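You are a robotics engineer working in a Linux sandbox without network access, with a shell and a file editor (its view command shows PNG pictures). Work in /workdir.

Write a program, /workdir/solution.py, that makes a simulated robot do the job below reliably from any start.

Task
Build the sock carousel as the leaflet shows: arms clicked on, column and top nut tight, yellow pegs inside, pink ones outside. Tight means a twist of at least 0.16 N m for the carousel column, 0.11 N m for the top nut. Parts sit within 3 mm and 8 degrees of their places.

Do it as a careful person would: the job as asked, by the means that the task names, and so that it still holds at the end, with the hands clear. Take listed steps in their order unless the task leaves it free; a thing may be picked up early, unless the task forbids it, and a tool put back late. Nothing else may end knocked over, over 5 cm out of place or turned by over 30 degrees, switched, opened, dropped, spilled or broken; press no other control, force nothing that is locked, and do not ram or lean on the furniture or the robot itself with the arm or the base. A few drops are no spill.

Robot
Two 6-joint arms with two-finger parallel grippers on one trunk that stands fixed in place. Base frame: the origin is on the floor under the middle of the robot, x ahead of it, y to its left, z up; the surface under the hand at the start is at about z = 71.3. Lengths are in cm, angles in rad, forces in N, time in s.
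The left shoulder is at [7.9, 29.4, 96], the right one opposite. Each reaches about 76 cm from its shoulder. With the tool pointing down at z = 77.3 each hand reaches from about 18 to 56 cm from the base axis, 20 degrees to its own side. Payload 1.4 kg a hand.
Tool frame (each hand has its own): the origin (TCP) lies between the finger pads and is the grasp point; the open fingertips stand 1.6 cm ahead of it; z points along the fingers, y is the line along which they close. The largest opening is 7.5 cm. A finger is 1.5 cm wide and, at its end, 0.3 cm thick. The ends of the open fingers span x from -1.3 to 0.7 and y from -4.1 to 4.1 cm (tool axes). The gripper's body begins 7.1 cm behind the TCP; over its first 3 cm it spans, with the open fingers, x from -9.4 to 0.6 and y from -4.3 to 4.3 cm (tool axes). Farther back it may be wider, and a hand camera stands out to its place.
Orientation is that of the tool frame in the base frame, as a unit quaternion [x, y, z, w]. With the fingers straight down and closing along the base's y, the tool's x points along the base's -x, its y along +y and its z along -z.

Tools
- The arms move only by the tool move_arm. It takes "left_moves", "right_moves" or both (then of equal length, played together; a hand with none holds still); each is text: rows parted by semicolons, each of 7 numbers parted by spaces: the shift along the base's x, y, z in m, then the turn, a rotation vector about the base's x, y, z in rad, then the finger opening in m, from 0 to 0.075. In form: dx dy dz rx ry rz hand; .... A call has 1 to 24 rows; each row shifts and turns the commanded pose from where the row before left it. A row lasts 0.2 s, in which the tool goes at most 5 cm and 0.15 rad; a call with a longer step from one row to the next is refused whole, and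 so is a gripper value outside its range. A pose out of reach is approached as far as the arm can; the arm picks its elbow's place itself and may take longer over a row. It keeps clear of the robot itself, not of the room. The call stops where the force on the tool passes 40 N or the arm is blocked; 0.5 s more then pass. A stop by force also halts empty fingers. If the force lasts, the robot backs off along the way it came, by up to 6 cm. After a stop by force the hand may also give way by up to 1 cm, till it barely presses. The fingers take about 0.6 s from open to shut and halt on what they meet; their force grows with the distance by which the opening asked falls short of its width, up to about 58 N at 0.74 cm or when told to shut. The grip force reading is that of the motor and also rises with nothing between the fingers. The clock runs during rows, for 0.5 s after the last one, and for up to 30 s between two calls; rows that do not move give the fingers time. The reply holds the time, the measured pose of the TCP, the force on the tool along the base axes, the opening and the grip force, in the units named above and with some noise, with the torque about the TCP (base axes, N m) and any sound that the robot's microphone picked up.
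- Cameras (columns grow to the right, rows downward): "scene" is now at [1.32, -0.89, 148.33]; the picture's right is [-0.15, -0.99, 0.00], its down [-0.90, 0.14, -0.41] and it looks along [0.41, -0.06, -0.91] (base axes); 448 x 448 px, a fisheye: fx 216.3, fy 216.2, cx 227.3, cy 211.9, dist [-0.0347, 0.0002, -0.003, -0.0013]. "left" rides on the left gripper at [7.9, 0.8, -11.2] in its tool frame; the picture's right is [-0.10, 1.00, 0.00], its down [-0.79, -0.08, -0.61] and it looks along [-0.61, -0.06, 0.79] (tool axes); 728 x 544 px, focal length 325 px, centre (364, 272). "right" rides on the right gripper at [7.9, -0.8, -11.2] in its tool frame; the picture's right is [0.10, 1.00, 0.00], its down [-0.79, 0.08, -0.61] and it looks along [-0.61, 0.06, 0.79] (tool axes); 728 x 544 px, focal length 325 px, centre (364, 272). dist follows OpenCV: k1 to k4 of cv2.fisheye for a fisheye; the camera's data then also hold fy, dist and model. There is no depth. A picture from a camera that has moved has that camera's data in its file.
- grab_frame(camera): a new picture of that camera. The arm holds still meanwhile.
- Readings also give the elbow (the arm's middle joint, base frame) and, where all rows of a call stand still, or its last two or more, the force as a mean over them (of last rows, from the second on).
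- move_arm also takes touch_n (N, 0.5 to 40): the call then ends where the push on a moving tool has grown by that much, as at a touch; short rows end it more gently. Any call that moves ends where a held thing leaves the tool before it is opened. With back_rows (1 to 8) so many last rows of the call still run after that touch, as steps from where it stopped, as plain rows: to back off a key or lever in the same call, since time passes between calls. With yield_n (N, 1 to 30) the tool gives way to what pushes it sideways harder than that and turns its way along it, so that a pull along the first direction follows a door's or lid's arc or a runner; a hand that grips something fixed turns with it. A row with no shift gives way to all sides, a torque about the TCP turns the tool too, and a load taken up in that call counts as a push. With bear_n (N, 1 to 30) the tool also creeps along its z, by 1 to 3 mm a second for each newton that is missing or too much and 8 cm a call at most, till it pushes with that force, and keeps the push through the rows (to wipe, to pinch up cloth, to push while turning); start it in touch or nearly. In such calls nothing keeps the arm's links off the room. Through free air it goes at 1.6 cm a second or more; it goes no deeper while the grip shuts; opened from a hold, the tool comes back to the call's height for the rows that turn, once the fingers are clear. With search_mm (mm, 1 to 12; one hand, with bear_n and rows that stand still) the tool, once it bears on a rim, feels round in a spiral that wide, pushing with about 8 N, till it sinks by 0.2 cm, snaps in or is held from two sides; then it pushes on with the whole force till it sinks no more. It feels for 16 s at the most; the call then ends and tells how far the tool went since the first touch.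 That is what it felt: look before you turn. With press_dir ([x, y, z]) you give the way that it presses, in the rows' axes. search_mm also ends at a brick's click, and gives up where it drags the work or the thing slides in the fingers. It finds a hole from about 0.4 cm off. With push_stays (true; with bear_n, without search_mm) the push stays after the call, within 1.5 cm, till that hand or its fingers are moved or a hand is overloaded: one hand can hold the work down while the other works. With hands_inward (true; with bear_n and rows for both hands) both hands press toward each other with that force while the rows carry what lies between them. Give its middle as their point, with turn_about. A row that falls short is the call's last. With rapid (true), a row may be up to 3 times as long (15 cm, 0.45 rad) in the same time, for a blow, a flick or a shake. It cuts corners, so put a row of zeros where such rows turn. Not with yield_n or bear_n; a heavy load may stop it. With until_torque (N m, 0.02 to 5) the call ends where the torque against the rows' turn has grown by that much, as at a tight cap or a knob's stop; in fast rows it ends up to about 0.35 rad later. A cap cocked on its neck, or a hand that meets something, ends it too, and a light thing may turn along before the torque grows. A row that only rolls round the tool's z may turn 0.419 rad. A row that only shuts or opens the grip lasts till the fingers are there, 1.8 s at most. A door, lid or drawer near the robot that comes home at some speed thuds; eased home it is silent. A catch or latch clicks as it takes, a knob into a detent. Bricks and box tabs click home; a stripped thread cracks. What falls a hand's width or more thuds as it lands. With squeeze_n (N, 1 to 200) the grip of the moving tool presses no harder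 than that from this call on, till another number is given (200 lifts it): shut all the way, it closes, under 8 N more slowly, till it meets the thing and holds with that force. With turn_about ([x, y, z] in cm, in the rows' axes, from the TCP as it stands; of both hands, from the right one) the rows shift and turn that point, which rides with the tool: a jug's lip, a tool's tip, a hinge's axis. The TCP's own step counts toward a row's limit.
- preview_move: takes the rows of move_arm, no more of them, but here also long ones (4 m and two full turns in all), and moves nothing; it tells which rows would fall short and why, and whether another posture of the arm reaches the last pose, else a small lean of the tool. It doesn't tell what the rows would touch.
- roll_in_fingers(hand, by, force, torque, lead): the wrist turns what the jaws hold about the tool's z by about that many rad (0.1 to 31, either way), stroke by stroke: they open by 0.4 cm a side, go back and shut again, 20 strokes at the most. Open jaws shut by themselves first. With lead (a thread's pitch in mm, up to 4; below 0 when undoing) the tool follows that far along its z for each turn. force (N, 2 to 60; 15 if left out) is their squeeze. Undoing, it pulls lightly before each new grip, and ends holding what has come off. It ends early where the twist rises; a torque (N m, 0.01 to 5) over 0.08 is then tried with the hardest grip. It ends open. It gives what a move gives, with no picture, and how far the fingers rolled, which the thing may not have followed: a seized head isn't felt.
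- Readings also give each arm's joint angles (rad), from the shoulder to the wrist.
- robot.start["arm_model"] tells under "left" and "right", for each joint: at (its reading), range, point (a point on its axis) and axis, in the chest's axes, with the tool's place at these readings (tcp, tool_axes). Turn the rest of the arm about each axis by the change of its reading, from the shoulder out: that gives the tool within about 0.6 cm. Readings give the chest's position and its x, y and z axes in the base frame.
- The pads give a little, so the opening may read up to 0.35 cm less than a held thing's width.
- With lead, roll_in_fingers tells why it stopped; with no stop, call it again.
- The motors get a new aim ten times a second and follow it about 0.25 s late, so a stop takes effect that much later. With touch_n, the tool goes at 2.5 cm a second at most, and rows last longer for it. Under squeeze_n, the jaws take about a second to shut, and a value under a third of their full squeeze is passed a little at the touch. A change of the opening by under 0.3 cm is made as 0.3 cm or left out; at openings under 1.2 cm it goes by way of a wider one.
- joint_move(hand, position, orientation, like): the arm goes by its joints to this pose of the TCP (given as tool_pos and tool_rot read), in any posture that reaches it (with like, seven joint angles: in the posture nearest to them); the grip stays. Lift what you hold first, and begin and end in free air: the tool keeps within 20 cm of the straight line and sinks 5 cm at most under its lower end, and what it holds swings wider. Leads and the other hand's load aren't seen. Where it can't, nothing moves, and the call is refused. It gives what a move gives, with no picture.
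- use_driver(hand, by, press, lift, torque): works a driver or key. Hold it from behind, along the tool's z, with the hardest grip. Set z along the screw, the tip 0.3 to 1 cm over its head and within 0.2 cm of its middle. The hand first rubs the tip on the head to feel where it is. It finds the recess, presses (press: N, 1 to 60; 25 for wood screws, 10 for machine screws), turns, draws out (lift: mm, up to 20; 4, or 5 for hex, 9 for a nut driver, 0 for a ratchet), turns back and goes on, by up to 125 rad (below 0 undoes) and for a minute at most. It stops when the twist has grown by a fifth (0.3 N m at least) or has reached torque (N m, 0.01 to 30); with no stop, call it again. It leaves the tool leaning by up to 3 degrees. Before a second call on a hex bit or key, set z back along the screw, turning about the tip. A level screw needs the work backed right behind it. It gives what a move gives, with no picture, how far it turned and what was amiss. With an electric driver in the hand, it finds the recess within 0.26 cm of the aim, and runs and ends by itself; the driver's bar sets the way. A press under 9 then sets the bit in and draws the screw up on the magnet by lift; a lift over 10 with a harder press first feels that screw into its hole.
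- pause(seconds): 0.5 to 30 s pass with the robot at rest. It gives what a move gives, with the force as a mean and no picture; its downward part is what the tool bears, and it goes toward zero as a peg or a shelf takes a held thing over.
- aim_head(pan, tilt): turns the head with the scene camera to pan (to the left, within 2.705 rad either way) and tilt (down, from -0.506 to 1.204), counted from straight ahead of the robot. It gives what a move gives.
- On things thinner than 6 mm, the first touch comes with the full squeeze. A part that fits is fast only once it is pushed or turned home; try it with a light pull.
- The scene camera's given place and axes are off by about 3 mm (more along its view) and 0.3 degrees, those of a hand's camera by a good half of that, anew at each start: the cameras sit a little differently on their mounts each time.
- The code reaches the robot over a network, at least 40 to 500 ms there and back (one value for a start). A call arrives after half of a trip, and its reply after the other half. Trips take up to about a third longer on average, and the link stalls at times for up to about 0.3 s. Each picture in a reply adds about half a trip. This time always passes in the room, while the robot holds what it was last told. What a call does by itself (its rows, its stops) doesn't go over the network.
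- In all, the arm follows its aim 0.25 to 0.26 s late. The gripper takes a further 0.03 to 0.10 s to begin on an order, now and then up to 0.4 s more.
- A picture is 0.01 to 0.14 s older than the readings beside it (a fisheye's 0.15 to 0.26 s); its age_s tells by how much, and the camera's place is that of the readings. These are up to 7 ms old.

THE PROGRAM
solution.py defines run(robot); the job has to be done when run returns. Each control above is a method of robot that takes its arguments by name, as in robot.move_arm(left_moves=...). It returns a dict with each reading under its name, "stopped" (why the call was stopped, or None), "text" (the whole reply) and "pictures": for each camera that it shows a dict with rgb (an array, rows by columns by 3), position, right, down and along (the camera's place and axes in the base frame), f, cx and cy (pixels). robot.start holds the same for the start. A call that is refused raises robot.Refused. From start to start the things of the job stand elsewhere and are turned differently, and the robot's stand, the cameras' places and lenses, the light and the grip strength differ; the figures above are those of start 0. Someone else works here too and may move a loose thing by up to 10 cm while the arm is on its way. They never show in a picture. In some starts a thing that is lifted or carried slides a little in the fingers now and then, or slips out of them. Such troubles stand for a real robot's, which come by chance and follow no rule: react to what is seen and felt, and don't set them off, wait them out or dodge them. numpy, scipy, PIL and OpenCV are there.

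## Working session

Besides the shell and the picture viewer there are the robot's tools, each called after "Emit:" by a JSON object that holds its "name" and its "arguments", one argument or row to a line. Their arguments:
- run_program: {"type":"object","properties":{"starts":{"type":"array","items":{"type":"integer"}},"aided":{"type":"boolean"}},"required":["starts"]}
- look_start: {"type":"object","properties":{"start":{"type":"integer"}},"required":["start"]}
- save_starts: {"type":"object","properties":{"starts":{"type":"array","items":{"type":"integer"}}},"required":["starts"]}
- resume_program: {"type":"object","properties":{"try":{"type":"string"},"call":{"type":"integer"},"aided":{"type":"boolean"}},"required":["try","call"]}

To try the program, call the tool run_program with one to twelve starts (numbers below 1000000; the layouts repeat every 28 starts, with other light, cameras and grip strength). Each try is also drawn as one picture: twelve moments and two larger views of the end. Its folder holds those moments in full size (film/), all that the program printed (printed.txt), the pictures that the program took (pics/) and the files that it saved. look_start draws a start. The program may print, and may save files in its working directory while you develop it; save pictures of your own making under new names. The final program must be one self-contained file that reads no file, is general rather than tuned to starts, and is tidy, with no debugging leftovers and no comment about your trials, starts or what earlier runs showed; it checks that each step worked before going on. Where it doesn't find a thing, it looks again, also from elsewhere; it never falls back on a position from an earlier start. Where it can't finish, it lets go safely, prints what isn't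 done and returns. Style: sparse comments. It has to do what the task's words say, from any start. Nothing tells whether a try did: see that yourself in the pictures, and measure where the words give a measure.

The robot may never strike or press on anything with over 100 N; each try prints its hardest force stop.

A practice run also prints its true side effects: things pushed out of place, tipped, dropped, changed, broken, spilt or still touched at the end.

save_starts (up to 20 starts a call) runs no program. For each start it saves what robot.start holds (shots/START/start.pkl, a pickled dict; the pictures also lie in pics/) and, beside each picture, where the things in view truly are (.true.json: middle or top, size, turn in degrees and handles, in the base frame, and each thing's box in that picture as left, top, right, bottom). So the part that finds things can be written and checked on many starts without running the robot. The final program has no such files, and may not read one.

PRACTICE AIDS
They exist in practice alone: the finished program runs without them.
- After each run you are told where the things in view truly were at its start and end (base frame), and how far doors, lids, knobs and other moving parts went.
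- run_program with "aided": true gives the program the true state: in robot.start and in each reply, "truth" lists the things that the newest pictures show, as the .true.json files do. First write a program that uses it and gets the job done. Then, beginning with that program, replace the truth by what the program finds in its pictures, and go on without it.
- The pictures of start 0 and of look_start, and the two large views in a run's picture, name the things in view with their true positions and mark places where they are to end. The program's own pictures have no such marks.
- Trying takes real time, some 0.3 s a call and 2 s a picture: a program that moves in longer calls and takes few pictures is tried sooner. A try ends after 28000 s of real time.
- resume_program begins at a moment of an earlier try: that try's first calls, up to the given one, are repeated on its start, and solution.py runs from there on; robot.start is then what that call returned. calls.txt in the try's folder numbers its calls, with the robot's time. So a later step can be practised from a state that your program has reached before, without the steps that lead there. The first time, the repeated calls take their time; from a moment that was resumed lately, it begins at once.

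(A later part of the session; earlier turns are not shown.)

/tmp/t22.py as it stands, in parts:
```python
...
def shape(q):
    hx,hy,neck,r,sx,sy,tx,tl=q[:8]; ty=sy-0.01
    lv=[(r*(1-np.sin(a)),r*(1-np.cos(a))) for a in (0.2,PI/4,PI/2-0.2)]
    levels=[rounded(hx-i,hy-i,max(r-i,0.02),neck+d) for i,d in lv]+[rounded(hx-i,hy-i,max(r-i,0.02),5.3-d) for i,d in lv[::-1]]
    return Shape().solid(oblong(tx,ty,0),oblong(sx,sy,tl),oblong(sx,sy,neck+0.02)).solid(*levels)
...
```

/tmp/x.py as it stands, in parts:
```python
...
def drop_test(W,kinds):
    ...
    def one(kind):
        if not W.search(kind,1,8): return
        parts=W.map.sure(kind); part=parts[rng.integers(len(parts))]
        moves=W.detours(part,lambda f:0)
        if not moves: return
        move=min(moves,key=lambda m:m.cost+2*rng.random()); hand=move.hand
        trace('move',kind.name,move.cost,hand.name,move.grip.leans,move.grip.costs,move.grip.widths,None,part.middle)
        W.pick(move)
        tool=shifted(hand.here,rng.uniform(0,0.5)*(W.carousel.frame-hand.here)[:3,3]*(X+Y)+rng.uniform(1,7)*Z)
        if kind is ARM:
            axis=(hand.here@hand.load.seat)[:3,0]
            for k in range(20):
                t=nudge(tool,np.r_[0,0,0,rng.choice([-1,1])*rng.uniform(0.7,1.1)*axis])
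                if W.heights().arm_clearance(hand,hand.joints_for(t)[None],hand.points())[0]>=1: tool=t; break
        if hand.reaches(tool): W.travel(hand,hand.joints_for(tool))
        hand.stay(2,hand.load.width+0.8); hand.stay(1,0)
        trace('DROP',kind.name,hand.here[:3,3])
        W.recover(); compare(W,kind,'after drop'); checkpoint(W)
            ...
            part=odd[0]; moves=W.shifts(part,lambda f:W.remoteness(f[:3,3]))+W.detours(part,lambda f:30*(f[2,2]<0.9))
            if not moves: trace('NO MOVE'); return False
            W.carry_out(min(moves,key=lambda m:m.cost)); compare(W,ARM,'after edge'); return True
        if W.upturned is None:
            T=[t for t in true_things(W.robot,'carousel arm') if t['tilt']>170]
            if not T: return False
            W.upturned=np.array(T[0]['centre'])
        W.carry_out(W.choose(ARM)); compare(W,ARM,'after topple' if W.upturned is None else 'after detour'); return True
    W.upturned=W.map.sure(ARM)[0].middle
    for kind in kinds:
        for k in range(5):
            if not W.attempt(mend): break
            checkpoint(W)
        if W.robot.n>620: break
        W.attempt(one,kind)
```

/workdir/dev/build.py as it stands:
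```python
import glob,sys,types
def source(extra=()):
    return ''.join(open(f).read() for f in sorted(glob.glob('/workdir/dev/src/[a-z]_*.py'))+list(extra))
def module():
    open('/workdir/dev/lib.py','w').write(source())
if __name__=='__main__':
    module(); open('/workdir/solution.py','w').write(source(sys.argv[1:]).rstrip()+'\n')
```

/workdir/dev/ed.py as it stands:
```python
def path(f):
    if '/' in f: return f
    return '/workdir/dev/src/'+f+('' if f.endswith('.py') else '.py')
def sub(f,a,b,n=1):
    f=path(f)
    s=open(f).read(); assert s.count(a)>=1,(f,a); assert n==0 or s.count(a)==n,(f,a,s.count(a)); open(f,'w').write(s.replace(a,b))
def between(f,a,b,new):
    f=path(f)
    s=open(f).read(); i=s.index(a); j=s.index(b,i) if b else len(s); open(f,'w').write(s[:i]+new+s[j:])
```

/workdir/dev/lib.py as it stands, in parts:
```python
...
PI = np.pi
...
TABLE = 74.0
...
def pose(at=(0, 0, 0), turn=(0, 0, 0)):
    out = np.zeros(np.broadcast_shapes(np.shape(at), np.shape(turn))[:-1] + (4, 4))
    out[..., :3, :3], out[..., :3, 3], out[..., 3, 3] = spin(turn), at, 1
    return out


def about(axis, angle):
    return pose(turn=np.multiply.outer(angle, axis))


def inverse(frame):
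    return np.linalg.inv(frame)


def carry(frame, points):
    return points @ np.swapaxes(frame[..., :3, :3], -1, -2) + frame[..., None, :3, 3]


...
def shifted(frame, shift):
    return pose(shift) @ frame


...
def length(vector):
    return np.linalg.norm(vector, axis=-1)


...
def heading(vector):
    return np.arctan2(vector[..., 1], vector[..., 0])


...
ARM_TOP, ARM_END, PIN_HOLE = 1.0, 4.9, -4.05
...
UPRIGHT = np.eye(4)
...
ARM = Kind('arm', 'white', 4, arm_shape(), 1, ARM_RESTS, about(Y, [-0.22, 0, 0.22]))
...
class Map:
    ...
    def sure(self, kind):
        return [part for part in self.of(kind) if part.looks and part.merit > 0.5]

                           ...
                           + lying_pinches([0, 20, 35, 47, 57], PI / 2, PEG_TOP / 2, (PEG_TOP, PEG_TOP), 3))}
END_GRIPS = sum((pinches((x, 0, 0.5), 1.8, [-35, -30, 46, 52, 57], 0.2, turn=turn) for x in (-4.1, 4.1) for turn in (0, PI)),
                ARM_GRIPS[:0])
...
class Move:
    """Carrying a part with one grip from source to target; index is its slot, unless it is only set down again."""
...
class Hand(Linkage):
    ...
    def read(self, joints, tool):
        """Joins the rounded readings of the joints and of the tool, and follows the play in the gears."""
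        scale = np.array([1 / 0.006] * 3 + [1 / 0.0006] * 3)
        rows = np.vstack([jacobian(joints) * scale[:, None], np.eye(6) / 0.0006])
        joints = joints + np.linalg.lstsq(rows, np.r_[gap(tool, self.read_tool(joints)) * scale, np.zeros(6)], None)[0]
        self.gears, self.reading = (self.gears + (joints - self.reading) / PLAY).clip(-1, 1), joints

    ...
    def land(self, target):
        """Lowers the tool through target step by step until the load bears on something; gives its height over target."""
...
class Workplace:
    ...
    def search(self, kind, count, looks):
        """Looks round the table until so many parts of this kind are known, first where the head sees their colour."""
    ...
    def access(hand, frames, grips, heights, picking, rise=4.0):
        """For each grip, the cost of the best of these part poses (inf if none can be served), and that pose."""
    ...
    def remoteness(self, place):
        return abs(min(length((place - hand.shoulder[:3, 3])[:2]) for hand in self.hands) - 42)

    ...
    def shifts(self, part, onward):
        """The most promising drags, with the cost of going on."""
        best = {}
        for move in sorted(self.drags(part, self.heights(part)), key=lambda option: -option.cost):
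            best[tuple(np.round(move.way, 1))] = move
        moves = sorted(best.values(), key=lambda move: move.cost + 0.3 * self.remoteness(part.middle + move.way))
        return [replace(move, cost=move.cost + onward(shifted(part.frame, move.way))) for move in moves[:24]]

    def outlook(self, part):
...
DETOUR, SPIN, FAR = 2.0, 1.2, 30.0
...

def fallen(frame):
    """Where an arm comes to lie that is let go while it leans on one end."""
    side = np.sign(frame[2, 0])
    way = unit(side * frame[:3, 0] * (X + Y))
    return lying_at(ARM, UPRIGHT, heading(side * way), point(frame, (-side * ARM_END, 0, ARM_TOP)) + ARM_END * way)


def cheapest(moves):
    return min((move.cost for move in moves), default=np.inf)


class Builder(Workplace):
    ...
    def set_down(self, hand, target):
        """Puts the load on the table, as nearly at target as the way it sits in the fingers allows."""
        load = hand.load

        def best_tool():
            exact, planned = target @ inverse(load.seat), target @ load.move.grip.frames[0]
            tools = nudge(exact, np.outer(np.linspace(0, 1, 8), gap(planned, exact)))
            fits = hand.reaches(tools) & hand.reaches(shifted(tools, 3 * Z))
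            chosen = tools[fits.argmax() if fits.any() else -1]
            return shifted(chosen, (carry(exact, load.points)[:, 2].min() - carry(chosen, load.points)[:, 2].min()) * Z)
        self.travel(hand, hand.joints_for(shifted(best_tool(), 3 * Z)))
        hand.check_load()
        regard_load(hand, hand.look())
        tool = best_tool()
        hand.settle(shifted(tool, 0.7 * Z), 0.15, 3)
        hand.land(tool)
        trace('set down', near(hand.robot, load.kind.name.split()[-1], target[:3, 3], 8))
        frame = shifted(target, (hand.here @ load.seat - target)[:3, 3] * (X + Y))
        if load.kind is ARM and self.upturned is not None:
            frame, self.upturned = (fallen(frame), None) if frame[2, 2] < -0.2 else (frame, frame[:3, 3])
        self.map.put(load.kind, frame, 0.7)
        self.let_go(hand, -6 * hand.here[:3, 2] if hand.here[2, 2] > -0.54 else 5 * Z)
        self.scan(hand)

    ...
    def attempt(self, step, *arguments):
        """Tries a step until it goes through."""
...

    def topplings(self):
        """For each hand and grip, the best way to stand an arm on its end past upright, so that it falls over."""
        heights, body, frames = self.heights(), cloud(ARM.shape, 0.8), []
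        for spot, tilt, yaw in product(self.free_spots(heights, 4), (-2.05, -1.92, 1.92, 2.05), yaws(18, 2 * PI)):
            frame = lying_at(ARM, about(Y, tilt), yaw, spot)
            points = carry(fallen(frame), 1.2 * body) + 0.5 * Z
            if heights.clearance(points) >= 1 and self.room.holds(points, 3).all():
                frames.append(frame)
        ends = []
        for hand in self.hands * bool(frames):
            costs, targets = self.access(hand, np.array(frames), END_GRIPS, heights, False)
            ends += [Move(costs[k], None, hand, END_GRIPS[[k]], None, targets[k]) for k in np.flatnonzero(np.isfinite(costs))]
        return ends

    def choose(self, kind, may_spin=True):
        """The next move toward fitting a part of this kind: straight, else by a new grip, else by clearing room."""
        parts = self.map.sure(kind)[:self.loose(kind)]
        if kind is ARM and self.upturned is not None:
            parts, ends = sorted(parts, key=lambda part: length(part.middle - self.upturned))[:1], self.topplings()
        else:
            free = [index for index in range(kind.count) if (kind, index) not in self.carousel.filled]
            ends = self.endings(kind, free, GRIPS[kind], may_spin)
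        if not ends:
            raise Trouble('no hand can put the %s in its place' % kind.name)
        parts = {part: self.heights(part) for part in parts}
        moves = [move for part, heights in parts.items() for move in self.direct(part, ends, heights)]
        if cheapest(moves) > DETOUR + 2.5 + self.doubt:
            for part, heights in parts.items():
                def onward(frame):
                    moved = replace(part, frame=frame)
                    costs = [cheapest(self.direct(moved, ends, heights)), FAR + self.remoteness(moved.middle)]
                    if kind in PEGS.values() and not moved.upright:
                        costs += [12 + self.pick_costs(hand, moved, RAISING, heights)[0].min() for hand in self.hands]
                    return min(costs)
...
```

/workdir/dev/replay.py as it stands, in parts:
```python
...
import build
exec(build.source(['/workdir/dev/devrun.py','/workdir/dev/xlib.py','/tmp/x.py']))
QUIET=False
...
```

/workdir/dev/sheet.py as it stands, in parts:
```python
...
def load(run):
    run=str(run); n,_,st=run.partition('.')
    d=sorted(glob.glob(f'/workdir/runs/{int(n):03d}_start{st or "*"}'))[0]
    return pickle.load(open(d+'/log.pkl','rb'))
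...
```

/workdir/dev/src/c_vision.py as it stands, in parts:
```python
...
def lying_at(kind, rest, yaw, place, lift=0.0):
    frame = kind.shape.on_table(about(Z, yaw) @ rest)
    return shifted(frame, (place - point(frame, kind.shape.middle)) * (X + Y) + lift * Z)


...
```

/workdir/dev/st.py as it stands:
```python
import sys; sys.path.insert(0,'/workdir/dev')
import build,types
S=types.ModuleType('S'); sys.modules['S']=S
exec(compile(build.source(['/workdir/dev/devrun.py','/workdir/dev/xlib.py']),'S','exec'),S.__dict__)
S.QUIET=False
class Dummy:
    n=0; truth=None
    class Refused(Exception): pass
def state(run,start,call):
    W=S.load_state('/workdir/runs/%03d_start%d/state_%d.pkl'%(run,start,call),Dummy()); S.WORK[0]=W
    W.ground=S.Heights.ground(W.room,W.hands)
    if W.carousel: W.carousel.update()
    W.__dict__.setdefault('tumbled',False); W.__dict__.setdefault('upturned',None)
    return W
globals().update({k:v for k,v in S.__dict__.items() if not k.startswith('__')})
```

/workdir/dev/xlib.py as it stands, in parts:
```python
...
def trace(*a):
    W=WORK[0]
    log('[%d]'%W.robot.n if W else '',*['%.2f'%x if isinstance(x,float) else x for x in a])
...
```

```bash
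cd /workdir; for s in 48 55; do grep "move\|TROUBLE\|CMP\|DROP\|set down\|dragged\|confirm" runs/062_start$s/trace.txt | uniq | cut -c1-420 | head -32; echo; done
```

```text
[43] move arm 62.75 right [0.99] [0.49] [0.] None [72.69 -1.82 74.51]
[46] confirm arm 0.99 118.00 1.00 0.44 [-0.1  -0.07  0.01 -0.   -0.    0.01] [-0. -0.  0.]
[52] dragged [([78.3, 0.5, 74.5], -70.0, 0, 74.0)]
[52] CMP after detour arm truth [([32.7, 1.6, 74.5], 179.0, 0), ([78.3, 0.5, 74.5], -70.0, 0), ([42.5, 7.1, 74.5], -44.0, 0), ([41.2, 3.7, 74.5], -42.0, 0)] map [([33.2, 1.4, 74.5], 0, np.float64(0.98), False), ([43.1, 6.9, 74.5], 0, np.float64(0.97), False), ([78.8, 0.6, 74.5], 0, np.float64(0.94), False), ([41.7, 3.5, 74.5], 0, np.float64(0.93), False)]
[52] TROUBLE no hand can take hold of the arm
[59] TROUBLE no hand can take hold of the arm
[65] TROUBLE no hand can take hold of the arm
[72] TROUBLE no hand can take hold of the arm
[78] TROUBLE no hand can take hold of the arm
[91] TROUBLE no hand can take hold of the arm
[98] TROUBLE no hand can take hold of the arm
[105] TROUBLE no hand can take hold of the arm
[116] TROUBLE no hand can take hold of the arm
[123] TROUBLE no hand can take hold of the arm
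[130] TROUBLE no hand can take hold of the arm
[137] TROUBLE no hand can take hold of the arm
[144] TROUBLE no hand can take hold of the arm
[151] TROUBLE no hand can take hold of the arm

[45] move arm 35.57 right [0.17] [0.02] [1.8] None [ 37.27 -14.29  74.49]
[47] confirm arm 0.99 112.00 1.00 1.00 [ 0.02  0.12 -0.05  0.    0.    0.01] [ 0.01 -0.01 -0.02]
[49] confirm arm 0.98 132.00 0.99 1.00 [ 0.02 -0.11  0.01  0.    0.   -0.01] [-0.01  0.01  0.01]
[61] set down [([39.4, 9.0, 74.5], -120.0, 0, 74.0), ([42.4, 5.9, 74.5], 53.0, 0, 74.0)]
[65] CMP after detour arm truth [([39.2, 9.0, 74.5], -120.0, 0), ([38.2, -2.8, 74.5], -44.0, 0), ([24.1, 4.3, 74.5], -79.0, 0), ([42.4, 5.9, 74.5], 53.0, 0)] map [([40.0, 9.1, 74.5], 0, np.float64(0.99), False), ([24.9, 4.3, 74.5], 0, np.float64(0.98), False), ([39.1, -2.8, 74.5], 0, np.float64(0.98), False), ([43.2, 5.9, 74.5], 0, np.float64(0.91), False)]
[65] move arm 34.54 right [0.26] [0.03] [0.] None [40.03  9.11 74.5 ]
[67] confirm arm 0.66 46.00 0.50 0.52 [-0.85 -1.45  0.06  0.    0.    3.14] [-0.04 -0.05  0.06]
[67] TROUBLE the arm is not where it was
[67] move arm 34.82 right [0.26] [0.03] [0.] None [39.22  7.71 74.5 ]
[69] confirm arm 0.98 59.00 0.93 0.63 [0.77 1.43 0.   0.   0.   3.14] [-0. -0.  0.]
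[69] TROUBLE the arm is not where it was
[69] move arm 5.81 right [0.35] [0.06] [1.8] None [43.21  5.91 74.5 ]
[71] confirm arm 0.99 110.00 0.92 1.00 [-0.05  0.03  0.05 -0.    0.    0.  ] [-0. -0.  0.]
[73] confirm arm 0.99 124.00 0.81 1.00 [-0.07  0.01 -0.04  0.   -0.   -0.  ] [ 0.03  0.05 -0.04]
[84] set down [([39.2, 9.0, 74.5], -120.0, 0, 74.0), ([42.7, 6.0, 74.6], 30.0, 1, 74.0)]
[88] CMP after detour arm truth [([38.6, 9.7, 74.5], -130.0, 0), ([38.2, -2.8, 74.5], -44.0, 0), ([24.1, 4.3, 74.5], -79.0, 0), ([42.7, 6.0, 74.5], 30.0, 0)] map [([39.1, -2.8, 74.5], 0, np.float64(0.99), False), ([39.4, 9.7, 74.5], 0, np.float64(0.99), False), ([43.5, 6.1, 74.5], 0, np.float64(0.99), False), ([24.9, 4.3, 74.5], 0, np.float64(0.98), False)]
[88] move arm 35.38 right [0.35] [0.06] [1.8] None [43.49  6.08 74.5 ]
[90] confirm arm 0.99 110.00 1.00 1.00 [-0.08  0.01  0.04 -0.    0.    0.  ] [-0. -0.  0.]
[92] confirm arm 0.99 124.00 0.99 1.00 [ 0.05 -0.01 -0.04  0.    0.   -0.  ] [ 0.05  0.03 -0.04]
[104] set down [([38.6, 9.7, 74.5], -130.0, 0, 74.0), ([43.0, 6.2, 74.6], 60.0, 1, 74.0)]
[108] CMP after detour arm truth [([38.6, 9.7, 74.5], -130.0, 0), ([38.2, -2.8, 74.5], -44.0, 0), ([24.1, 4.3, 74.5], -79.0, 0), ([43.0, 6.2, 74.5], 60.0, 0)] map [([39.1, -2.8, 74.5], 0, np.float64(0.99), False), ([39.4, 9.7, 74.5], 0, np.float64(0.99), False), ([24.9, 4.3, 74.5], 0, np.float64(0.98), False), ([43.8, 6.3, 74.5], 0, np.float64(0.95), False)]
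[108] move arm 35.27 right [0.35] [0.06] [1.8] None [43.82  6.26 74.5 ]
[110] confirm arm 0.99 108.00 0.91 1.00 [-0.03 -0.09  0.01 -0.    0.   -0.  ] [-0. -0.  0.]
[112] confirm arm 0.99 124.00 0.81 1.00 [-0.04  0.07 -0.    0.    0.    0.  ] [ 0.    0.01 -0.  ]
[124] set down [([38.6, 9.7, 74.5], -130.0, 0, 74.0), ([43.2, 6.5, 74.6], 60.0, 1, 74.0)]
[128] CMP after detour arm truth [([38.6, 9.7, 74.5], -130.0, 0), ([38.2, -2.8, 74.5], -44.0, 0), ([24.1, 4.3, 74.5], -79.0, 0), ([43.2, 6.5, 74.5], 60.0, 0)] map [([39.1, -2.8, 74.5], 0, np.float64(0.99), False), ([39.4, 9.7, 74.5], 0, np.float64(0.99), False), ([24.9, 4.3, 74.5], 0, np.float64(0.98), False), ([44.0, 6.5, 74.5], 0, np.float64(0.96), False)]
[128] TROUBLE no hand can put the arm in its place
```

```bash
cd /workdir && cat > /tmp/e.py <<'E'
from ed import *
between('h_build','    def topplings(self):','    def choose(self','''    def topplings(self, part):
        """For each hand and grip, the best way to hold an arm end down and past upright, so that it falls over."""
        heights, ends = self.heights(part), []
        stages = np.array([part.frame, *self.stages(ARM, UPRIGHT @ pose(part.middle), heights)])
        for hand in self.hands:
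            grips = END_GRIPS
            for height in (0, 2, 4):
                frames = shifted(stages[:, None] @ LEANING, height * Z).reshape(-1, 4, 4)
                costs, targets = self.access(hand, frames, grips, heights, False)
                ends += [Move(costs[k] + 2 * height, None, hand, grips[[k]], None, targets[k]) for k in np.flatnonzero(np.isfinite(costs))]
                grips = grips[np.isinf(costs)]
        return ends

''')
sub('h_build','''            parts, ends = sorted(parts, key=lambda part: length(part.middle - self.upturned))[:1], self.topplings()
''','''            parts = [min(parts, key=lambda part: length(part.middle - self.upturned))]
            ends = self.topplings(parts[0])
''')
between('h_build','def fallen(frame):','def cheapest','''# poses from which an arm falls to where it lies, but with its other face up
LEANING = np.array([about(Z, turn) @ pose(-side * ARM_END * X, -side * slope * Y) @ pose([side * ARM_END, 0, ARM_TOP], PI * X)
                    for turn, side, slope in product((0, PI), (-1, 1), (1.1, 1.22))])


def fallen(frame):
    flat = max(frame @ inverse(LEANING), key=lambda option: option[2, 2])
    return lying_at(ARM, UPRIGHT, heading(flat[:3, 0]), flat[:3, 3])


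''')
sub('e_space','[-35, -30, 46, 52, 57], 0.2, turn=turn)','FLAT_LEANS, 0.2, turn=turn)')
sub('h_build','''        hand.land(tool)
        trace('set down\'''','''        if carry(tool, load.points)[:, 2].min() < TABLE + 1.5:
            hand.land(tool)
        trace('set down\'''')
sub('g_job','''        return [replace(move, cost=move.cost + onward(shifted(part.frame, move.way))) for move in moves[:24]]
''','''        moves = [replace(move, cost=move.cost + onward(shifted(part.frame, move.way))) for move in moves[:24]]
        return [move for move in moves if move.cost < FAR or self.remoteness(part.middle + move.way) < max(self.remoteness(part.middle), 18)]
''')
E
dev/py /tmp/e.py; cat > /tmp/t.py <<'E'
from st import *
import time,glob,re
keys=[]
for f in sorted(glob.glob('/workdir/runs/05[89]*/trace.txt')+glob.glob('/workdir/runs/06[01]*/trace.txt')):
    m=re.search(r"== state (\d+).*'hub'",open(f).read())
    if m: keys.append((int(f.split('/')[-2][:3]),int(f.split('start')[1].split('/')[0]),int(m[1])))
for key in keys[int(sys.argv[1])::2]:
    W=state(*key); out=[]; t=time.time()
    for p in W.map.sure(ARM):
        if W.remoteness(p.middle)>18: continue
        W.upturned=p.middle
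        try: m=W.choose(ARM)
        except Trouble as e: out.append(str(e)); continue
        out.append('%.0f %s%d %d h%.0f'%(m.cost,m.hand.name[0],round(m.grip.leans[0]*57.3),round(np.arccos(m.target[2,2].clip(-1,1))*57.3),carry(m.target,ARM.shape.corners)[:,2].min()-74))
    print(key,out,'%.0fs'%(time.time()-t))
E
dev/py /tmp/t.py 0 > /tmp/o1 2>&1 & dev/py /tmp/t.py 1; wait; cat /tmp/o1
```

```text
(58, 17, 244) ['4 r10 0 h0'] 4s
(59, 0, 272) ['2 l52 110 h0', '9 l10 0 h0', '5 l10 0 h0', '7 r40 110 h2'] 8s
(59, 12, 205) ['2 l40 110 h0', '4 r40 110 h0', '7 r10 0 h0', '5 r10 0 h0'] 7s
(59, 26, 518) ['6 l10 0 h0', '7 l0 0 h0', '5 l-15 0 h0'] 8s
(60, 29, 201) ['4 r30 0 h0', '1 l52 110 h0', '1 r40 110 h0'] 9s
(60, 34, 233) ['2 l-30 110 h0', '5 l10 0 h0', '1 l52 110 h0', '4 r20 0 h0'] 6s
(60, 41, 214) ['5 r10 0 h0', '5 l10 0 h0', '2 r40 110 h0', '4 l10 0 h0'] 11s
(61, 44, 255) ['5 l10 0 h0', '5 l10 0 h0', '2 r40 110 h0'] 7s
(61, 48, 202) ['5 l10 0 h0', '3 l46 110 h0', '2 r52 110 h0'] 7s
(61, 51, 222) ['4 l10 0 h0', '4 l10 0 h0', '5 l30 0 h0', '5 l10 0 h0'] 10s
(58, 12, 204) ['2 l40 110 h0', '13 l10 0 h0', '4 r30 0 h0', '4 l10 0 h0'] 9s
(58, 35, 300) ['1 l52 110 h0', '4 l10 0 h0', '5 r10 0 h0', '2 l46 110 h0'] 9s
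(59, 10, 318) ['51 l30 0 h1', '4 r10 0 h0', '4 r10 0 h0', '5 r10 0 h0'] 14s
(59, 25, 226) ['4 l10 0 h0', '4 l10 0 h0', '5 r-15 0 h0', '4 l-15 0 h0'] 12s
(59, 35, 322) ['5 l10 0 h0', '5 r30 0 h0', '1 l52 110 h0', '1 r46 110 h0'] 11s
(60, 33, 260) ['4 r10 0 h0', '4 r10 0 h0', '1 r46 110 h0', '4 r10 0 h0'] 10s
(60, 39, 527) ['1 l40 110 h0', '4 r10 0 h0', '2 r40 110 h0', '2 l46 110 h0'] 9s
(60, 42, 281) ['1 r40 110 h0', '2 r40 110 h0', '2 r40 110 h0', '2 r40 110 h0'] 6s
(61, 46, 229) ['6 l20 0 h0', '4 r40 110 h0', '10 l10 0 h0', '8 l10 0 h0'] 9s
(61, 49, 220) ['2 l52 110 h0', '2 r52 110 h0', '3 l-30 110 h0', '6 r10 0 h0'] 8s
(61, 52, 213) ['4 l30 0 h0', '6 r30 0 h0', '5 l10 0 h0', '3 l-30 110 h0'] 7s
```

```bash
cd /workdir && cat > /tmp/e.py <<'E'
from ed import *
sub('h_build','max(frame @ inverse(LEANING),','max(frame @ inverse(LEANING[:4]),')
sub('h_build','self.stages(ARM, UPRIGHT @ pose(part.middle), heights)','self.stages(ARM, pose(part.middle), heights)')
sub('h_build','stages = np.array([part.frame, *self.stages(ARM, pose(part.middle), heights)])','stages = np.array([lying_at(ARM, UPRIGHT, heading(part.frame[:3, 0]), part.middle), *self.stages(ARM, pose(part.middle), heights)])')
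E
dev/py /tmp/e.py
python3 - <<'E'
s=open('/tmp/x.py').read()
s=s.replace("W.upturned=W.map.sure(ARM)[0].middle","W.upturned=np.array([40.,0,74])")
s=s.replace("parts=W.map.sure(kind); part","parts=[p for p in W.map.sure(kind) if W.remoteness(p.middle)<18]\n        if not parts: return\n        part")
s=s.replace("""            if not W.attempt(mend): break
""","""            try:
                if not W.attempt(mend): break
            except Trouble: W.upturned=None; break
""")
open('/tmp/x.py','w').write(s)
E
dev/go "" "" "drop_test(W,[ARM,HUB,ARM,NUT,ARM,COLUMN,PEGS['pink'],ARM,HUB,NUT,PEGS['yellow'],ARM,COLUMN,ARM])"
```

```text
(no output)
```

Emit:
{"name": "run_program", "arguments": {
  "starts": [48,55],
  "aided": true
}}

```text
start 48: the program ran to its end; ended at 539 s after 288 calls; force stops 0; side effects: none; picture: runs/063_start48/film.png
truly, at the start (base frame, cm): weighted carousel foot middle [32.2, 23.9, 75.8], turned -66.0 degrees; carousel hub middle [55.3, 11.5, 75.1], turned 93.0 degrees; carousel arm middle [32.7, 1.6, 74.5], turned 179.0 degrees; carousel arm middle [72.1, -1.7, 74.5], turned -66.0 degrees; carousel arm middle [42.5, 7.1, 74.5], turned -44.0 degrees; carousel arm middle [41.2, 3.7, 74.5], turned -42.0 degrees; yellow sock peg middle [61.6, 4.9, 76.6], turned -96.0 degrees; yellow sock peg middle [65.9, 7.3, 76.6], turned -172.0 degrees; yellow sock peg middle [39.4, -9.3, 76.6], turned -77.0 degrees; yellow sock peg middle [48.2, 17.3, 76.6], turned 10.0 degrees; pink sock peg middle [63.2, 10.0, 76.6], turned -118.0 degrees; pink sock peg middle [46.6, 21.7, 76.6], turned -35.0 degrees; pink sock peg middle [29.5, 7.9, 76.6], turned -123.0 degrees; pink sock peg middle [40.2, -3.8, 76.6], turned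 139.0 degrees; carousel column middle [43.8, 12.7, 75.6], turned -54.0 degrees; top nut middle [58.4, -17.2, 75.0], turned -22.0 degrees
truly, at the end (base frame, cm): 
Trying again: the arm is not where it was
Trying again: the arm is not where it was
Trying again: the nut is not where it was
Trying again: the nut is not where it was

start 55: the program ran to its end; ended at 989 s after 479 calls; force stops 0; side effects: cr pink3 on the floor; picture: runs/063_start55/film.png
truly, at the start (base frame, cm): weighted carousel foot middle [34.2, 18.5, 75.8], turned -54.0 degrees; carousel hub middle [60.9, 0.2, 75.1], turned 139.0 degrees; carousel arm middle [36.4, -14.3, 74.5], turned 132.0 degrees; carousel arm middle [38.2, -2.8, 74.5], turned -44.0 degrees; carousel arm middle [24.1, 4.3, 74.5], turned -79.0 degrees; carousel arm middle [42.4, 5.9, 74.5], turned 53.0 degrees; yellow sock peg middle [44.4, -8.0, 76.6], turned 45.0 degrees; yellow sock peg middle [29.3, 8.0, 76.6], turned 13.0 degrees; yellow sock peg middle [65.6, -18.8, 76.6], turned -136.0 degrees; yellow sock peg middle [70.7, 0.2, 76.6], turned -176.0 degrees; pink sock peg middle [55.0, -21.3, 76.6], turned -168.0 degrees; pink sock peg middle [43.5, -22.4, 76.6], turned 61.0 degrees; pink sock peg middle [65.9, -10.9, 76.6], turned 45.0 degrees; pink sock peg middle [30.5, -4.8, 76.6], turned 82.0 degrees; carousel column middle [49.0, 13.6, 79.9], turned 126.0 degrees; top nut middle [48.5, 1.9, 75.0], turned -101.0 degrees
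truly, at the end (base frame, cm): weighted carousel foot middle [34.2, 18.5, 75.8], turned -53.0 degrees; carousel hub middle [60.9, 0.2, 75.1], turned 139.0 degrees; carousel arm middle [27.2, -5.1, 74.5], turned 111.0 degrees; carousel arm middle [41.7, 10.2, 74.5], turned -149.0 degrees; carousel arm middle [26.1, 9.3, 74.9], turned -65.0 degrees; carousel arm middle [38.0, -0.5, 74.5], turned 56.0 degrees; yellow sock peg middle [44.4, -8.0, 76.6], turned 45.0 degrees; yellow sock peg middle [33.5, 6.2, 74.8], turned 82.0 degrees; yellow sock peg middle [70.7, 0.2, 76.6], turned -176.0 degrees; pink sock peg middle [50.4, -13.1, 77.0], turned -164.0 degrees; pink sock peg middle [43.5, -22.4, 76.6], turned 61.0 degrees; pink sock peg middle [65.9, -10.9, 76.6], turned 45.0 degrees; carousel column middle [56.0, 8.1, 75.6], turned -163.0 degrees; top nut middle [40.2, 9.7, 76.0], turned -104.0 degrees; peg block middle [50.9, -12.0, 75.2], turned -45.0 degrees; winch leaflet middle [21.8, 67.1, 88.7], turned -45.0 degrees
Trying again: the arm is not where it was
Trying again: the arm is not where it was
Trying again: the arm is not where it was
Trying again: the arm is not where it was
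Trying again: the arm is not where it was
Trying again: the arm is not where it was
Trying again: the arm is not where it was
Trying again: the arm is not where it was
Trying again: the arm is not where it was
Trying again: the arm is not where it was
Trying again: the arm is not where it was
```

```bash
cd /workdir; cat > dev/cmp.py <<'E'
import sys,re,glob,numpy as np
from numpy import array
for f in sorted(glob.glob('/workdir/runs/%03d_start*/trace.txt'%int(sys.argv[1]))):
    print(f); last={}
    for l in open(f):
        l=l.rstrip()
        if 'CMP' in l:
            head,rest=l.split(' truth '); T,M=map(eval,rest.split(' map '))
            k=head.split()[-2:][-1]; old=last.get(k,[]); last[k]=old+T
            new=[t for t in T if not any(np.abs(np.subtract(t[0],o[0])).max()<0.25 and abs(t[2]-o[2])<5 for o in old)]
            mm=[(m[0],round(m[1]),float(m[2]),m[3]) for m in M if any(np.abs(np.subtract(t[0],m[0])).max()<2.5 for t in new) or not any(np.abs(np.subtract(t[0],m[0])).max()<1.5 for t in last[k])]
            print(head,new[:4],'| map',mm[:4])
        elif ' move ' in l or 'TROUBLE' in l or 'NO MOVE' in l or 'DROP' in l: print(l[:90])
E
python3 dev/cmp.py 63 | cut -c1-330
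```

```text
/workdir/runs/063_start48/trace.txt
[43] move arm 5.99 left [0.7] [0.24] [1.8] None [41.76  3.46 74.5 ]
[63] CMP after topple arm [([32.7, 1.6, 74.5], 179.0, 0), ([72.1, -1.7, 74.5], -66.0, 0), ([42.5, 7.1, 74.5], -44.0, 0), ([24.0, 15.2, 74.5], -64.0, 0)] | map [([33.3, 1.4, 74.5], 0, 0.99, False), ([43.1, 6.9, 74.5], 0, 0.98, False), ([72.7, -1.9, 74.5], 0, 0.86, False), ([25.1, 13.0, 74.5], 0, 0.7, False)]
[63] move arm 3.01 right [0.52] [0.14] [1.8] None [25.08 13.03 74.5 ]
[68] TROUBLE the arm is not where it was
[68] move arm 3.03 left [0.35] [0.06] [1.8] None [43.09  6.93 74.5 ]
[82] DROP arm [39.35 10.44 82.36]
[84] CMP after drop arm [([41.7, 8.3, 74.5], -53.0, 0)] | map [([42.6, 7.6, 74.9], 90, 0.73, False)]
[84] move arm 4.67 left [0.26] [0.03] [0.] None [42.55  7.57 74.9 ]
[86] TROUBLE the arm is not where it was
[86] move hub 3.08 left [0.35] [0.06] [5.8] None [55.88 11.27 75.04]
[97] DROP hub [54.94 11.65 83.6 ]
[99] CMP after drop hub [([54.7, 11.6, 75.1], 92.0, 0)] | map [([55.3, 11.5, 75.0], 0, 0.97, False)]
[99] move arm 2.96 left [0.17] [0.02] [1.8] None [33.28  1.38 74.5 ]
[111] DROP arm [33.46 10.1  81.55]
[114] CMP after drop arm [([32.0, 10.6, 74.5], -178.0, 0)] | map [([32.6, 10.4, 74.5], 0, 0.98, False)]
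[114] move nut 2.84 right [0.52] [0.14] [2.85] None [ 59.07 -17.36  75.  ]
[126] DROP nut [53.37 -8.99 82.  ]
[133] CMP after drop nut [([53.3, -8.5, 77.4], -21.0, 0)] | map [([56.5, -9.1, 75.0], 0, 0.77, False)]
[133] move arm 3.79 left [0.17] [0.02] [1.8] None [42.15  8.   74.5 ]
[146] DROP arm [41.94  8.42 82.89]
[148] CMP after drop arm [] | map [([39.3, 11.5, 74.5], 0, 0.88, False)]
[148] move column 5.90 left [1.57] [1.93] [2.85] None [43.03 11.55 75.67]
[159] DROP column [39.64 15.91 81.21]
[161] CMP after drop column [] | map [([40.3, 17.0, 75.7], 90, 0.66, False)]
[161] move pink peg 5.68 left [0.17] [0.01] [1.38] None [29.94  7.67 76.65]
[171] DROP pink peg [30.59 10.16 87.64]
[173] CMP after drop pink peg [] | map [([40.7, -4.0, 76.6], 0, 0.98, False), ([47.0, 21.4, 76.6], 0, 0.96, False), ([29.1, 4.9, 74.6], 86, 0.8, False), ([63.4, 9.9, 76.6], 0, 0.77, False)]
[173] move arm 2.90 right [0.17] [0.02] [1.8] None [32.4  10.37 74.5 ]
[187] DROP arm [31.9  15.39 83.22]
[197] CMP after drop arm [] | map [([39.2, 11.5, 74.5], 0, 0.99, False), ([32.7, 18.2, 74.9], 90, 0.74, False)]
[197] NO MOVE
[197] move hub 2.59 left [0.35] [0.06] [5.8] None [55.   11.38 75.04]
[207] DROP hub [53.99 11.94 81.36]
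[209] CMP after drop hub [] | map []
[209] NO MOVE
[209] move nut 3.80 right [0.52] [0.14] [2.85] None [ 55.06 -10.64  75.  ]
[213] TROUBLE the nut is not where it was
[213] move nut 2.97 right [0.52] [0.14] [2.85] None [ 56.45 -12.06  75.  ]
[215] TROUBLE the nut is not where it was
[217] move nut 3.50 right [0.52] [0.14] [2.85] None [53.66 -8.88 77.38]
[228] DROP nut [52.37 -8.21 82.93]
[230] CMP after drop nut [] | map []
[230] NO MOVE
[230] move yellow peg 5.82 left [0.35] [0.03] [1.38] None [48.47 16.99 76.66]
[242] DROP yellow peg [42.63 19.41 86.63]
[244] CMP after drop yellow peg [] | map [([39.7, -9.5, 76.7], 0, 0.97, False), ([44.1, 22.4, 74.6], 86, 0.88, False), ([62.0, 4.6, 76.6], 0, 0.8, False), ([66.1, 7.1, 76.6], 0, 0.76, False)]
[244] NO MOVE
[244] NO MOVE
[244] move column 4.59 right [-0.87] [1.08] [2.85] None [40.07 17.3  76.08]
[262] DROP column [40.52 15.44 83.28]
[288] CMP after drop column [] | map []
[288] NO MOVE
/workdir/runs/063_start55/trace.txt
[43] move arm 3.65 left [0.8] [0.32] [1.8] None [39.01 -2.76 74.5 ]
[50] TROUBLE the arm is not where it was
[52] move arm 3.65 left [0.8] [0.32] [1.8] None [39.02 -2.77 74.5 ]
[73] CMP after topple arm [([36.4, -14.3, 74.5], 132.0, 0), ([43.5, 14.2, 74.5], 59.0, 180), ([24.1, 4.3, 74.5], -79.0, 0), ([42.4, 5.9, 74.5], 53.0, 0)] | map [([37.2, -14.3, 74.5], 0, 0.99, False), ([24.9, 4.3, 74.5], 0, 0.98, False), ([44.2, 14.3, 74.5], 0, 0.98, False), ([43.2, 5.9, 74.5], 0, 0.94, False)]
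[73] move arm 2.85 left [-0.52] [0.14] [1.8] None [44.23 14.26 74.5 ]
[94] CMP after topple arm [([38.3, -5.0, 75.2], -79.0, 9), ([38.2, -0.4, 74.5], 53.0, 0)] | map [([38.2, -5.1, 74.5], 0, 0.7, False)]
[101] move arm 4.01 right [0.52] [0.14] [1.8] None [24.77  4.21 74.5 ]
[113] DROP arm [29.62 10.18 81.42]
[116] CMP after drop arm [([27.5, 8.5, 74.9], -79.0, 90)] | map [([27.4, 11.3, 74.9], 94, 0.77, False)]
[116] move arm 17.39 left [0.] [0.] [0.] None [27.36 11.25 74.86]
[121] TROUBLE the arm is not where it was
[121] move arm 17.41 left [0.] [0.] [0.] None [27.36 11.27 74.86]
[123] TROUBLE the arm is not where it was
[123] move arm 10.45 left [0.] [0.] [0.] None [28.45  7.82 74.9 ]
[130] CMP after edge arm [([29.0, 8.7, 74.9], -74.0, 36)] | map [([29.5, 8.7, 74.5], 0, 0.54, False)]
[130] move arm 3.17 left [-0.26] [0.03] [1.8] None [29.54  8.7  74.5 ]
[132] TROUBLE the arm is not where it was
[132] move arm 14.70 right [0.26] [0.03] [0.] None [30.21  8.53 74.9 ]
[137] TROUBLE the arm is not where it was
[137] move nut 2.60 left [0.52] [0.14] [2.85] None [49.15  1.84 74.99]
[151] DROP nut [47.06  4.25 81.53]
[153] CMP after drop nut [([46.7, 3.8, 75.0], -101.0, 0)] | map [([47.3, 3.8, 75.0], 0, 0.92, False)]
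[153] move arm 4.13 right [0.17] [0.02] [1.8] None [39.15 -4.76 74.51]
[168] DROP arm [37.7   0.58 85.  ]
[170] CMP after drop arm [([38.3, 3.1, 75.3], -85.0, 169)] | map [([38.9, 3.1, 75.2], 11, 0.72, True)]
[170] move column 2.59 left [0.52] [0.14] [2.85] None [49.54 13.49 79.96]
[184] DROP column [48.66 13.94 89.83]
[186] CMP after drop column [([56.4, 7.5, 75.6], -166.0, 91)] | map [([57.4, 6.9, 75.3], 93, 0.63, False)]
[186] move pink peg 6.35 right [0.52] [0.13] [1.38] None [ 55.67 -21.32  76.65]
[199] DROP pink peg [ 50.07 -11.17  88.24]
[201] CMP after drop pink peg [([50.4, -13.1, 77.0], -164.0, 85), ([43.5, -22.4, 76.6], 61.0, 0), ([65.9, -10.9, 76.6], 45.0, 0)] | map [([31.2, -4.9, 76.6], 0, 0.97, False), ([66.5, -10.9, 76.7], 0, 0.96, False), ([44.2, -22.4, 76.7], 0, 0.9, False), ([51.1, -13.0, 76.9], 84, 0.82, True)]
[201] move arm 3.65 left [0.52] [0.14] [1.8] None [38.86  3.09 75.28]
[214] DROP arm [37.33  8.49 85.26]
[216] CMP after drop arm [([39.1, 5.5, 74.7], -180.0, 176)] | map [([40.0, 5.2, 74.5], 0, 0.74, False)]
[216] move arm 5.06 left [0.17] [0.02] [1.8] None [40.    5.23 74.51]
[234] CMP after detour arm [] | map [([47.3, 11.9, 74.5], 0, 0.96, False)]
[234] move arm 2.09 left [0.8] [0.32] [1.8] None [47.33 11.94 74.5 ]
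[251] CMP after topple arm [([41.7, 10.2, 74.5], -149.0, 0)] | map [([42.4, 10.1, 74.5], 0, 0.97, False)]
[251] move nut 2.97 left [0.52] [0.14] [2.85] None [44.88  3.2  74.97]
[262] DROP nut [40.5   9.92 84.08]
[264] CMP after drop nut [([40.2, 9.7, 76.0], -104.0, 0)] | map [([41.1, 9.6, 75.8], 4, 0.68, True)]
[264] move yellow peg 8.14 left [0.44] [0.1] [1.98] None [32.26  5.47 74.63]
[275] DROP yellow peg [32.96  4.66 82.77]
[277] CMP after drop yellow peg [([44.4, -8.0, 76.6], 45.0, 0), ([33.5, 6.2, 74.8], 82.0, 83), ([65.6, -18.8, 76.6], -136.0, 0), ([70.7, 0.2, 76.6], -176.0, 0)] | map [([34.2, 6.2, 74.9], 83, 0.91, False), ([45.0, -8.0, 76.6], 0, 0.86, False), ([71.4, 0.3, 76.6], 0, 0.77, False), ([66.5, -18.9, 76.6], 0, 0.65, False)]
[277] move arm 4.37 left [0.52] [1.04] [1.8] None [42.36 10.19 74.5 ]
[279] TROUBLE the arm is not where it was
[279] move arm 4.04 left [0.35] [0.96] [1.8] None [42.36 10.19 74.5 ]
[281] TROUBLE the arm is not where it was
[281] move arm 3.08 right [0.52] [0.14] [1.8] None [ 37.08 -14.39  74.49]
[293] DROP arm [ 35.43 -11.89  79.9 ]
[295] CMP after drop arm [([36.7, -11.8, 74.5], 127.0, 0), ([27.5, 11.2, 74.9], -54.0, 90)] | map [([37.2, -11.8, 74.5], 0, 0.93, False)]
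[295] move column 4.40 right [-0.87] [1.08] [2.85] None [56.97  7.46 75.66]
[308] DROP column [55.38  6.13 78.21]
[339] CMP after drop column [([56.0, 8.1, 75.6], -163.0, 91)] | map [([23.1, -4.3, 75.6], 91, 0.43, False), ([56.8, 8.1, 75.6], 91, 0.34, False)]
[350] move arm 15.89 left [0.] [0.] [0.] None [28.01 11.27 74.9 ]
[357] CMP after edge arm [([25.3, 9.6, 74.9], -61.0, 90)] | map [([25.5, 9.6, 74.9], 90, 0.92, False)]
[370] move arm 14.38 left [0.] [0.] [0.] None [25.65  9.68 74.95]
[374] TROUBLE the arm is not where it was
[390] move arm 13.78 left [0.] [0.] [0.] None [25.87  9.54 74.9 ]
[400] CMP after edge arm [([27.4, 10.7, 74.9], -51.0, 90)] | map [([27.9, 10.7, 74.9], 90, 0.91, False)]
[409] move arm 15.35 left [0.] [0.] [0.] None [27.92 10.6  74.9 ]
[413] TROUBLE the arm is not where it was
[425] move arm 15.78 left [0.] [0.] [0.] None [27.63 10.97 74.91]
[432] CMP after edge arm [([25.4, 9.1, 74.9], -57.0, 90)] | map [([25.6, 9.2, 74.9], 90, 0.94, False)]
[443] move arm 14.64 left [0.] [0.] [0.] None [25.75  9.04 74.86]
[450] CMP after edge arm [([27.9, 10.6, 74.9], -55.0, 90)] | map [([28.3, 10.5, 74.9], 94, 0.89, False), ([73.6, 2.9, 74.9], 90, 0.58, False)]
[450] move arm 15.10 left [0.] [0.] [0.] None [28.27 10.52 74.86]
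[452] TROUBLE the arm is not where it was
[452] move arm 15.53 left [0.52] [0.14] [0.] None [28.12 10.88 74.9 ]
[454] TROUBLE the arm is not where it was
[454] move arm 13.75 left [0.] [0.] [0.] None [29.    9.37 74.86]
[461] CMP after edge arm [([26.1, 9.3, 74.9], -65.0, 90)] | map [([26.5, 9.0, 74.9], 92, 0.88, False), ([73.6, 2.9, 74.9], 90, 0.58, False)]
[461] move arm 2.65 left [0.52] [0.14] [1.8] None [ 37.13 -11.8   74.49]
[471] DROP arm [35.35 -0.44 84.53]
[479] CMP after drop arm [([27.2, -5.1, 74.5], 111.0, 0)] | map [([27.7, -5.1, 74.5], 0, 0.97, False), ([11.0, 16.0, 74.9], 90, 0.54, False)]
```

```bash
cd /workdir && cat dev/film.py | head -40; cat dev/calls.py | head -20; grep "set down\|land" runs/063_start48/trace.txt | head; grep "set down\|land" runs/063_start55/trace.txt | head -14; grep grab runs/063_start48/calls.txt | awk '$1>50 && $1<90{printf "%s ",$1}'; echo;  grep grab runs/063_start55/calls.txt | awk '$1>60 && $1<140{printf "%s ",$1}'
```

```text
"""python3 dev/film.py RUN 'call numbers' ncols scale box"""
import pickle,sys,cv2,numpy as np,glob
def runlog(run):
    n,_,st=str(run).partition('.')
    d=sorted(glob.glob(f'/workdir/runs/{int(n):03d}_start{st or "*"}'))[0]
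    return d,pickle.loads(b''.join(open(f,'rb').read() for f in sorted(glob.glob(d+'/log.pkl*'))))
def shots(L):
    for e in L['log']:
        for c,p in (e.get('r',{}).get('pictures') or {}).items(): yield e['n'],c,p,e
def dec(p): return dict(p,rgb=cv2.imdecode(p['rgb'],1))
if __name__=='__main__':
    d,L=runlog(sys.argv[1]); P=list(shots(L)); print([n for n,*_ in P])
    want=eval(sys.argv[2]); nc=int(sys.argv[3]); sc=float(sys.argv[4]); x0,y0,x1,y1=eval(sys.argv[5]) if len(sys.argv)>5 else (0,0,728,420)
    ims=[]
    for k,(n,c,p,e) in enumerate(P):
        if n in want or k-len(P) in want:
            im=dec(p)['rgb'][...,::-1]
            if im.shape[1]!=728: im=cv2.copyMakeBorder(im,0,96,0,280,0)
            im=cv2.resize(im[y0:y1,x0:x1],None,fx=sc,fy=sc,interpolation=cv2.INTER_CUBIC if sc>1 else cv2.INTER_AREA)
            cv2.putText(im,'%d %s'%(n,c[0]),(5,20),0,0.6,(0,255,255),2); ims.append(im)
    while len(ims)%nc: ims.append(np.zeros_like(ims[0]))
    cv2.imwrite('/workdir/dev/a.png',np.vstack([np.hstack(ims[i:i+nc]) for i in range(0,len(ims),nc)]))
"""dev/py dev/calls.py RUN first last [word]"""
from replay import *
d,L=runlog(sys.argv[1]); word=sys.argv[4] if len(sys.argv)>4 else None
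for e in L['log']:
    if int(sys.argv[2])<=e['n']<=int(sys.argv[3]):
        if 'r' not in e: print(e['n'],e['kind'],'REFUSED',e['refused']); continue
        r=e['r']
        if e['kind']=='grab_frame': print(e['n'],'look',e['kw']['camera']); continue
        h=e['kw'].get('hand') or ('left' if 'left_moves' in e['kw'] else 'right'); p=np.array(r[h+'_tool_pos'])
        rows=e['kw'].get(h+'_moves','').split(';')
        T=sorted([t for t in r.get('truth') or [] if word and word in t['name']],key=lambda t:length(np.array(t['centre'])-p))[:1]
        print(e['n'],e['kind'][:5],h[0],len(rows),'to %s'%rows[-1].split()[-1][:5] if rows[0] else '',p,'w',r[h+'_gripper_width'],'F',r[h+'_wrist_force'],r.get('heard') or '',(r['stopped'] or '')[:90],[(t['centre'],t['yaw'],t['tilt']) for t in T])
[59] set down [([24.7, 9.6, 81.5], -90.0, 110, 76.7)]
[66]    land 0.27 0.38 [-1.2  1.3  1.5]
[67]    land -0.03 -0.13 [-2.8  4.7  2.1]
[68]    land -0.33 -0.11 [ 1.1 -0.8  2. ]
[69] set down [([45.2, 17.2, 78.8], 58.0, 110, 74.0)]
[87]    land 0.21 0.40 [-2.5  1.3  2.6]
[88]    land -0.09 -0.10 [ 0.9 -0.2  2.2]
[89]    land -0.39 -0.17 [-1.4  1.3  1.5]
[90] set down [([36.4, -14.3, 74.5], 132.0, 0, 74.0), ([37.2, -8.8, 78.8], -89.0, 70, 74.0)]
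[227]    land 0.41 0.43 [-0.6  0.1  1.6]
[228]    land 0.11 0.20 [0.1 1.  2.9]
[229]    land -0.19 0.18 [-4.6  2.3  3.7]
[230] set down [([46.6, 11.9, 74.6], 120.0, 177, 74.0)]
[245]    land 0.29 0.12 [-0.2  2.2  2.2]
[246]    land -0.01 0.06 [-0.7 -0.6  2.1]
56 63 68 73 75 84 86 88 
62 73 75 77 83 94 98 101 103 106 116 121 123 125 130 132 137 
```

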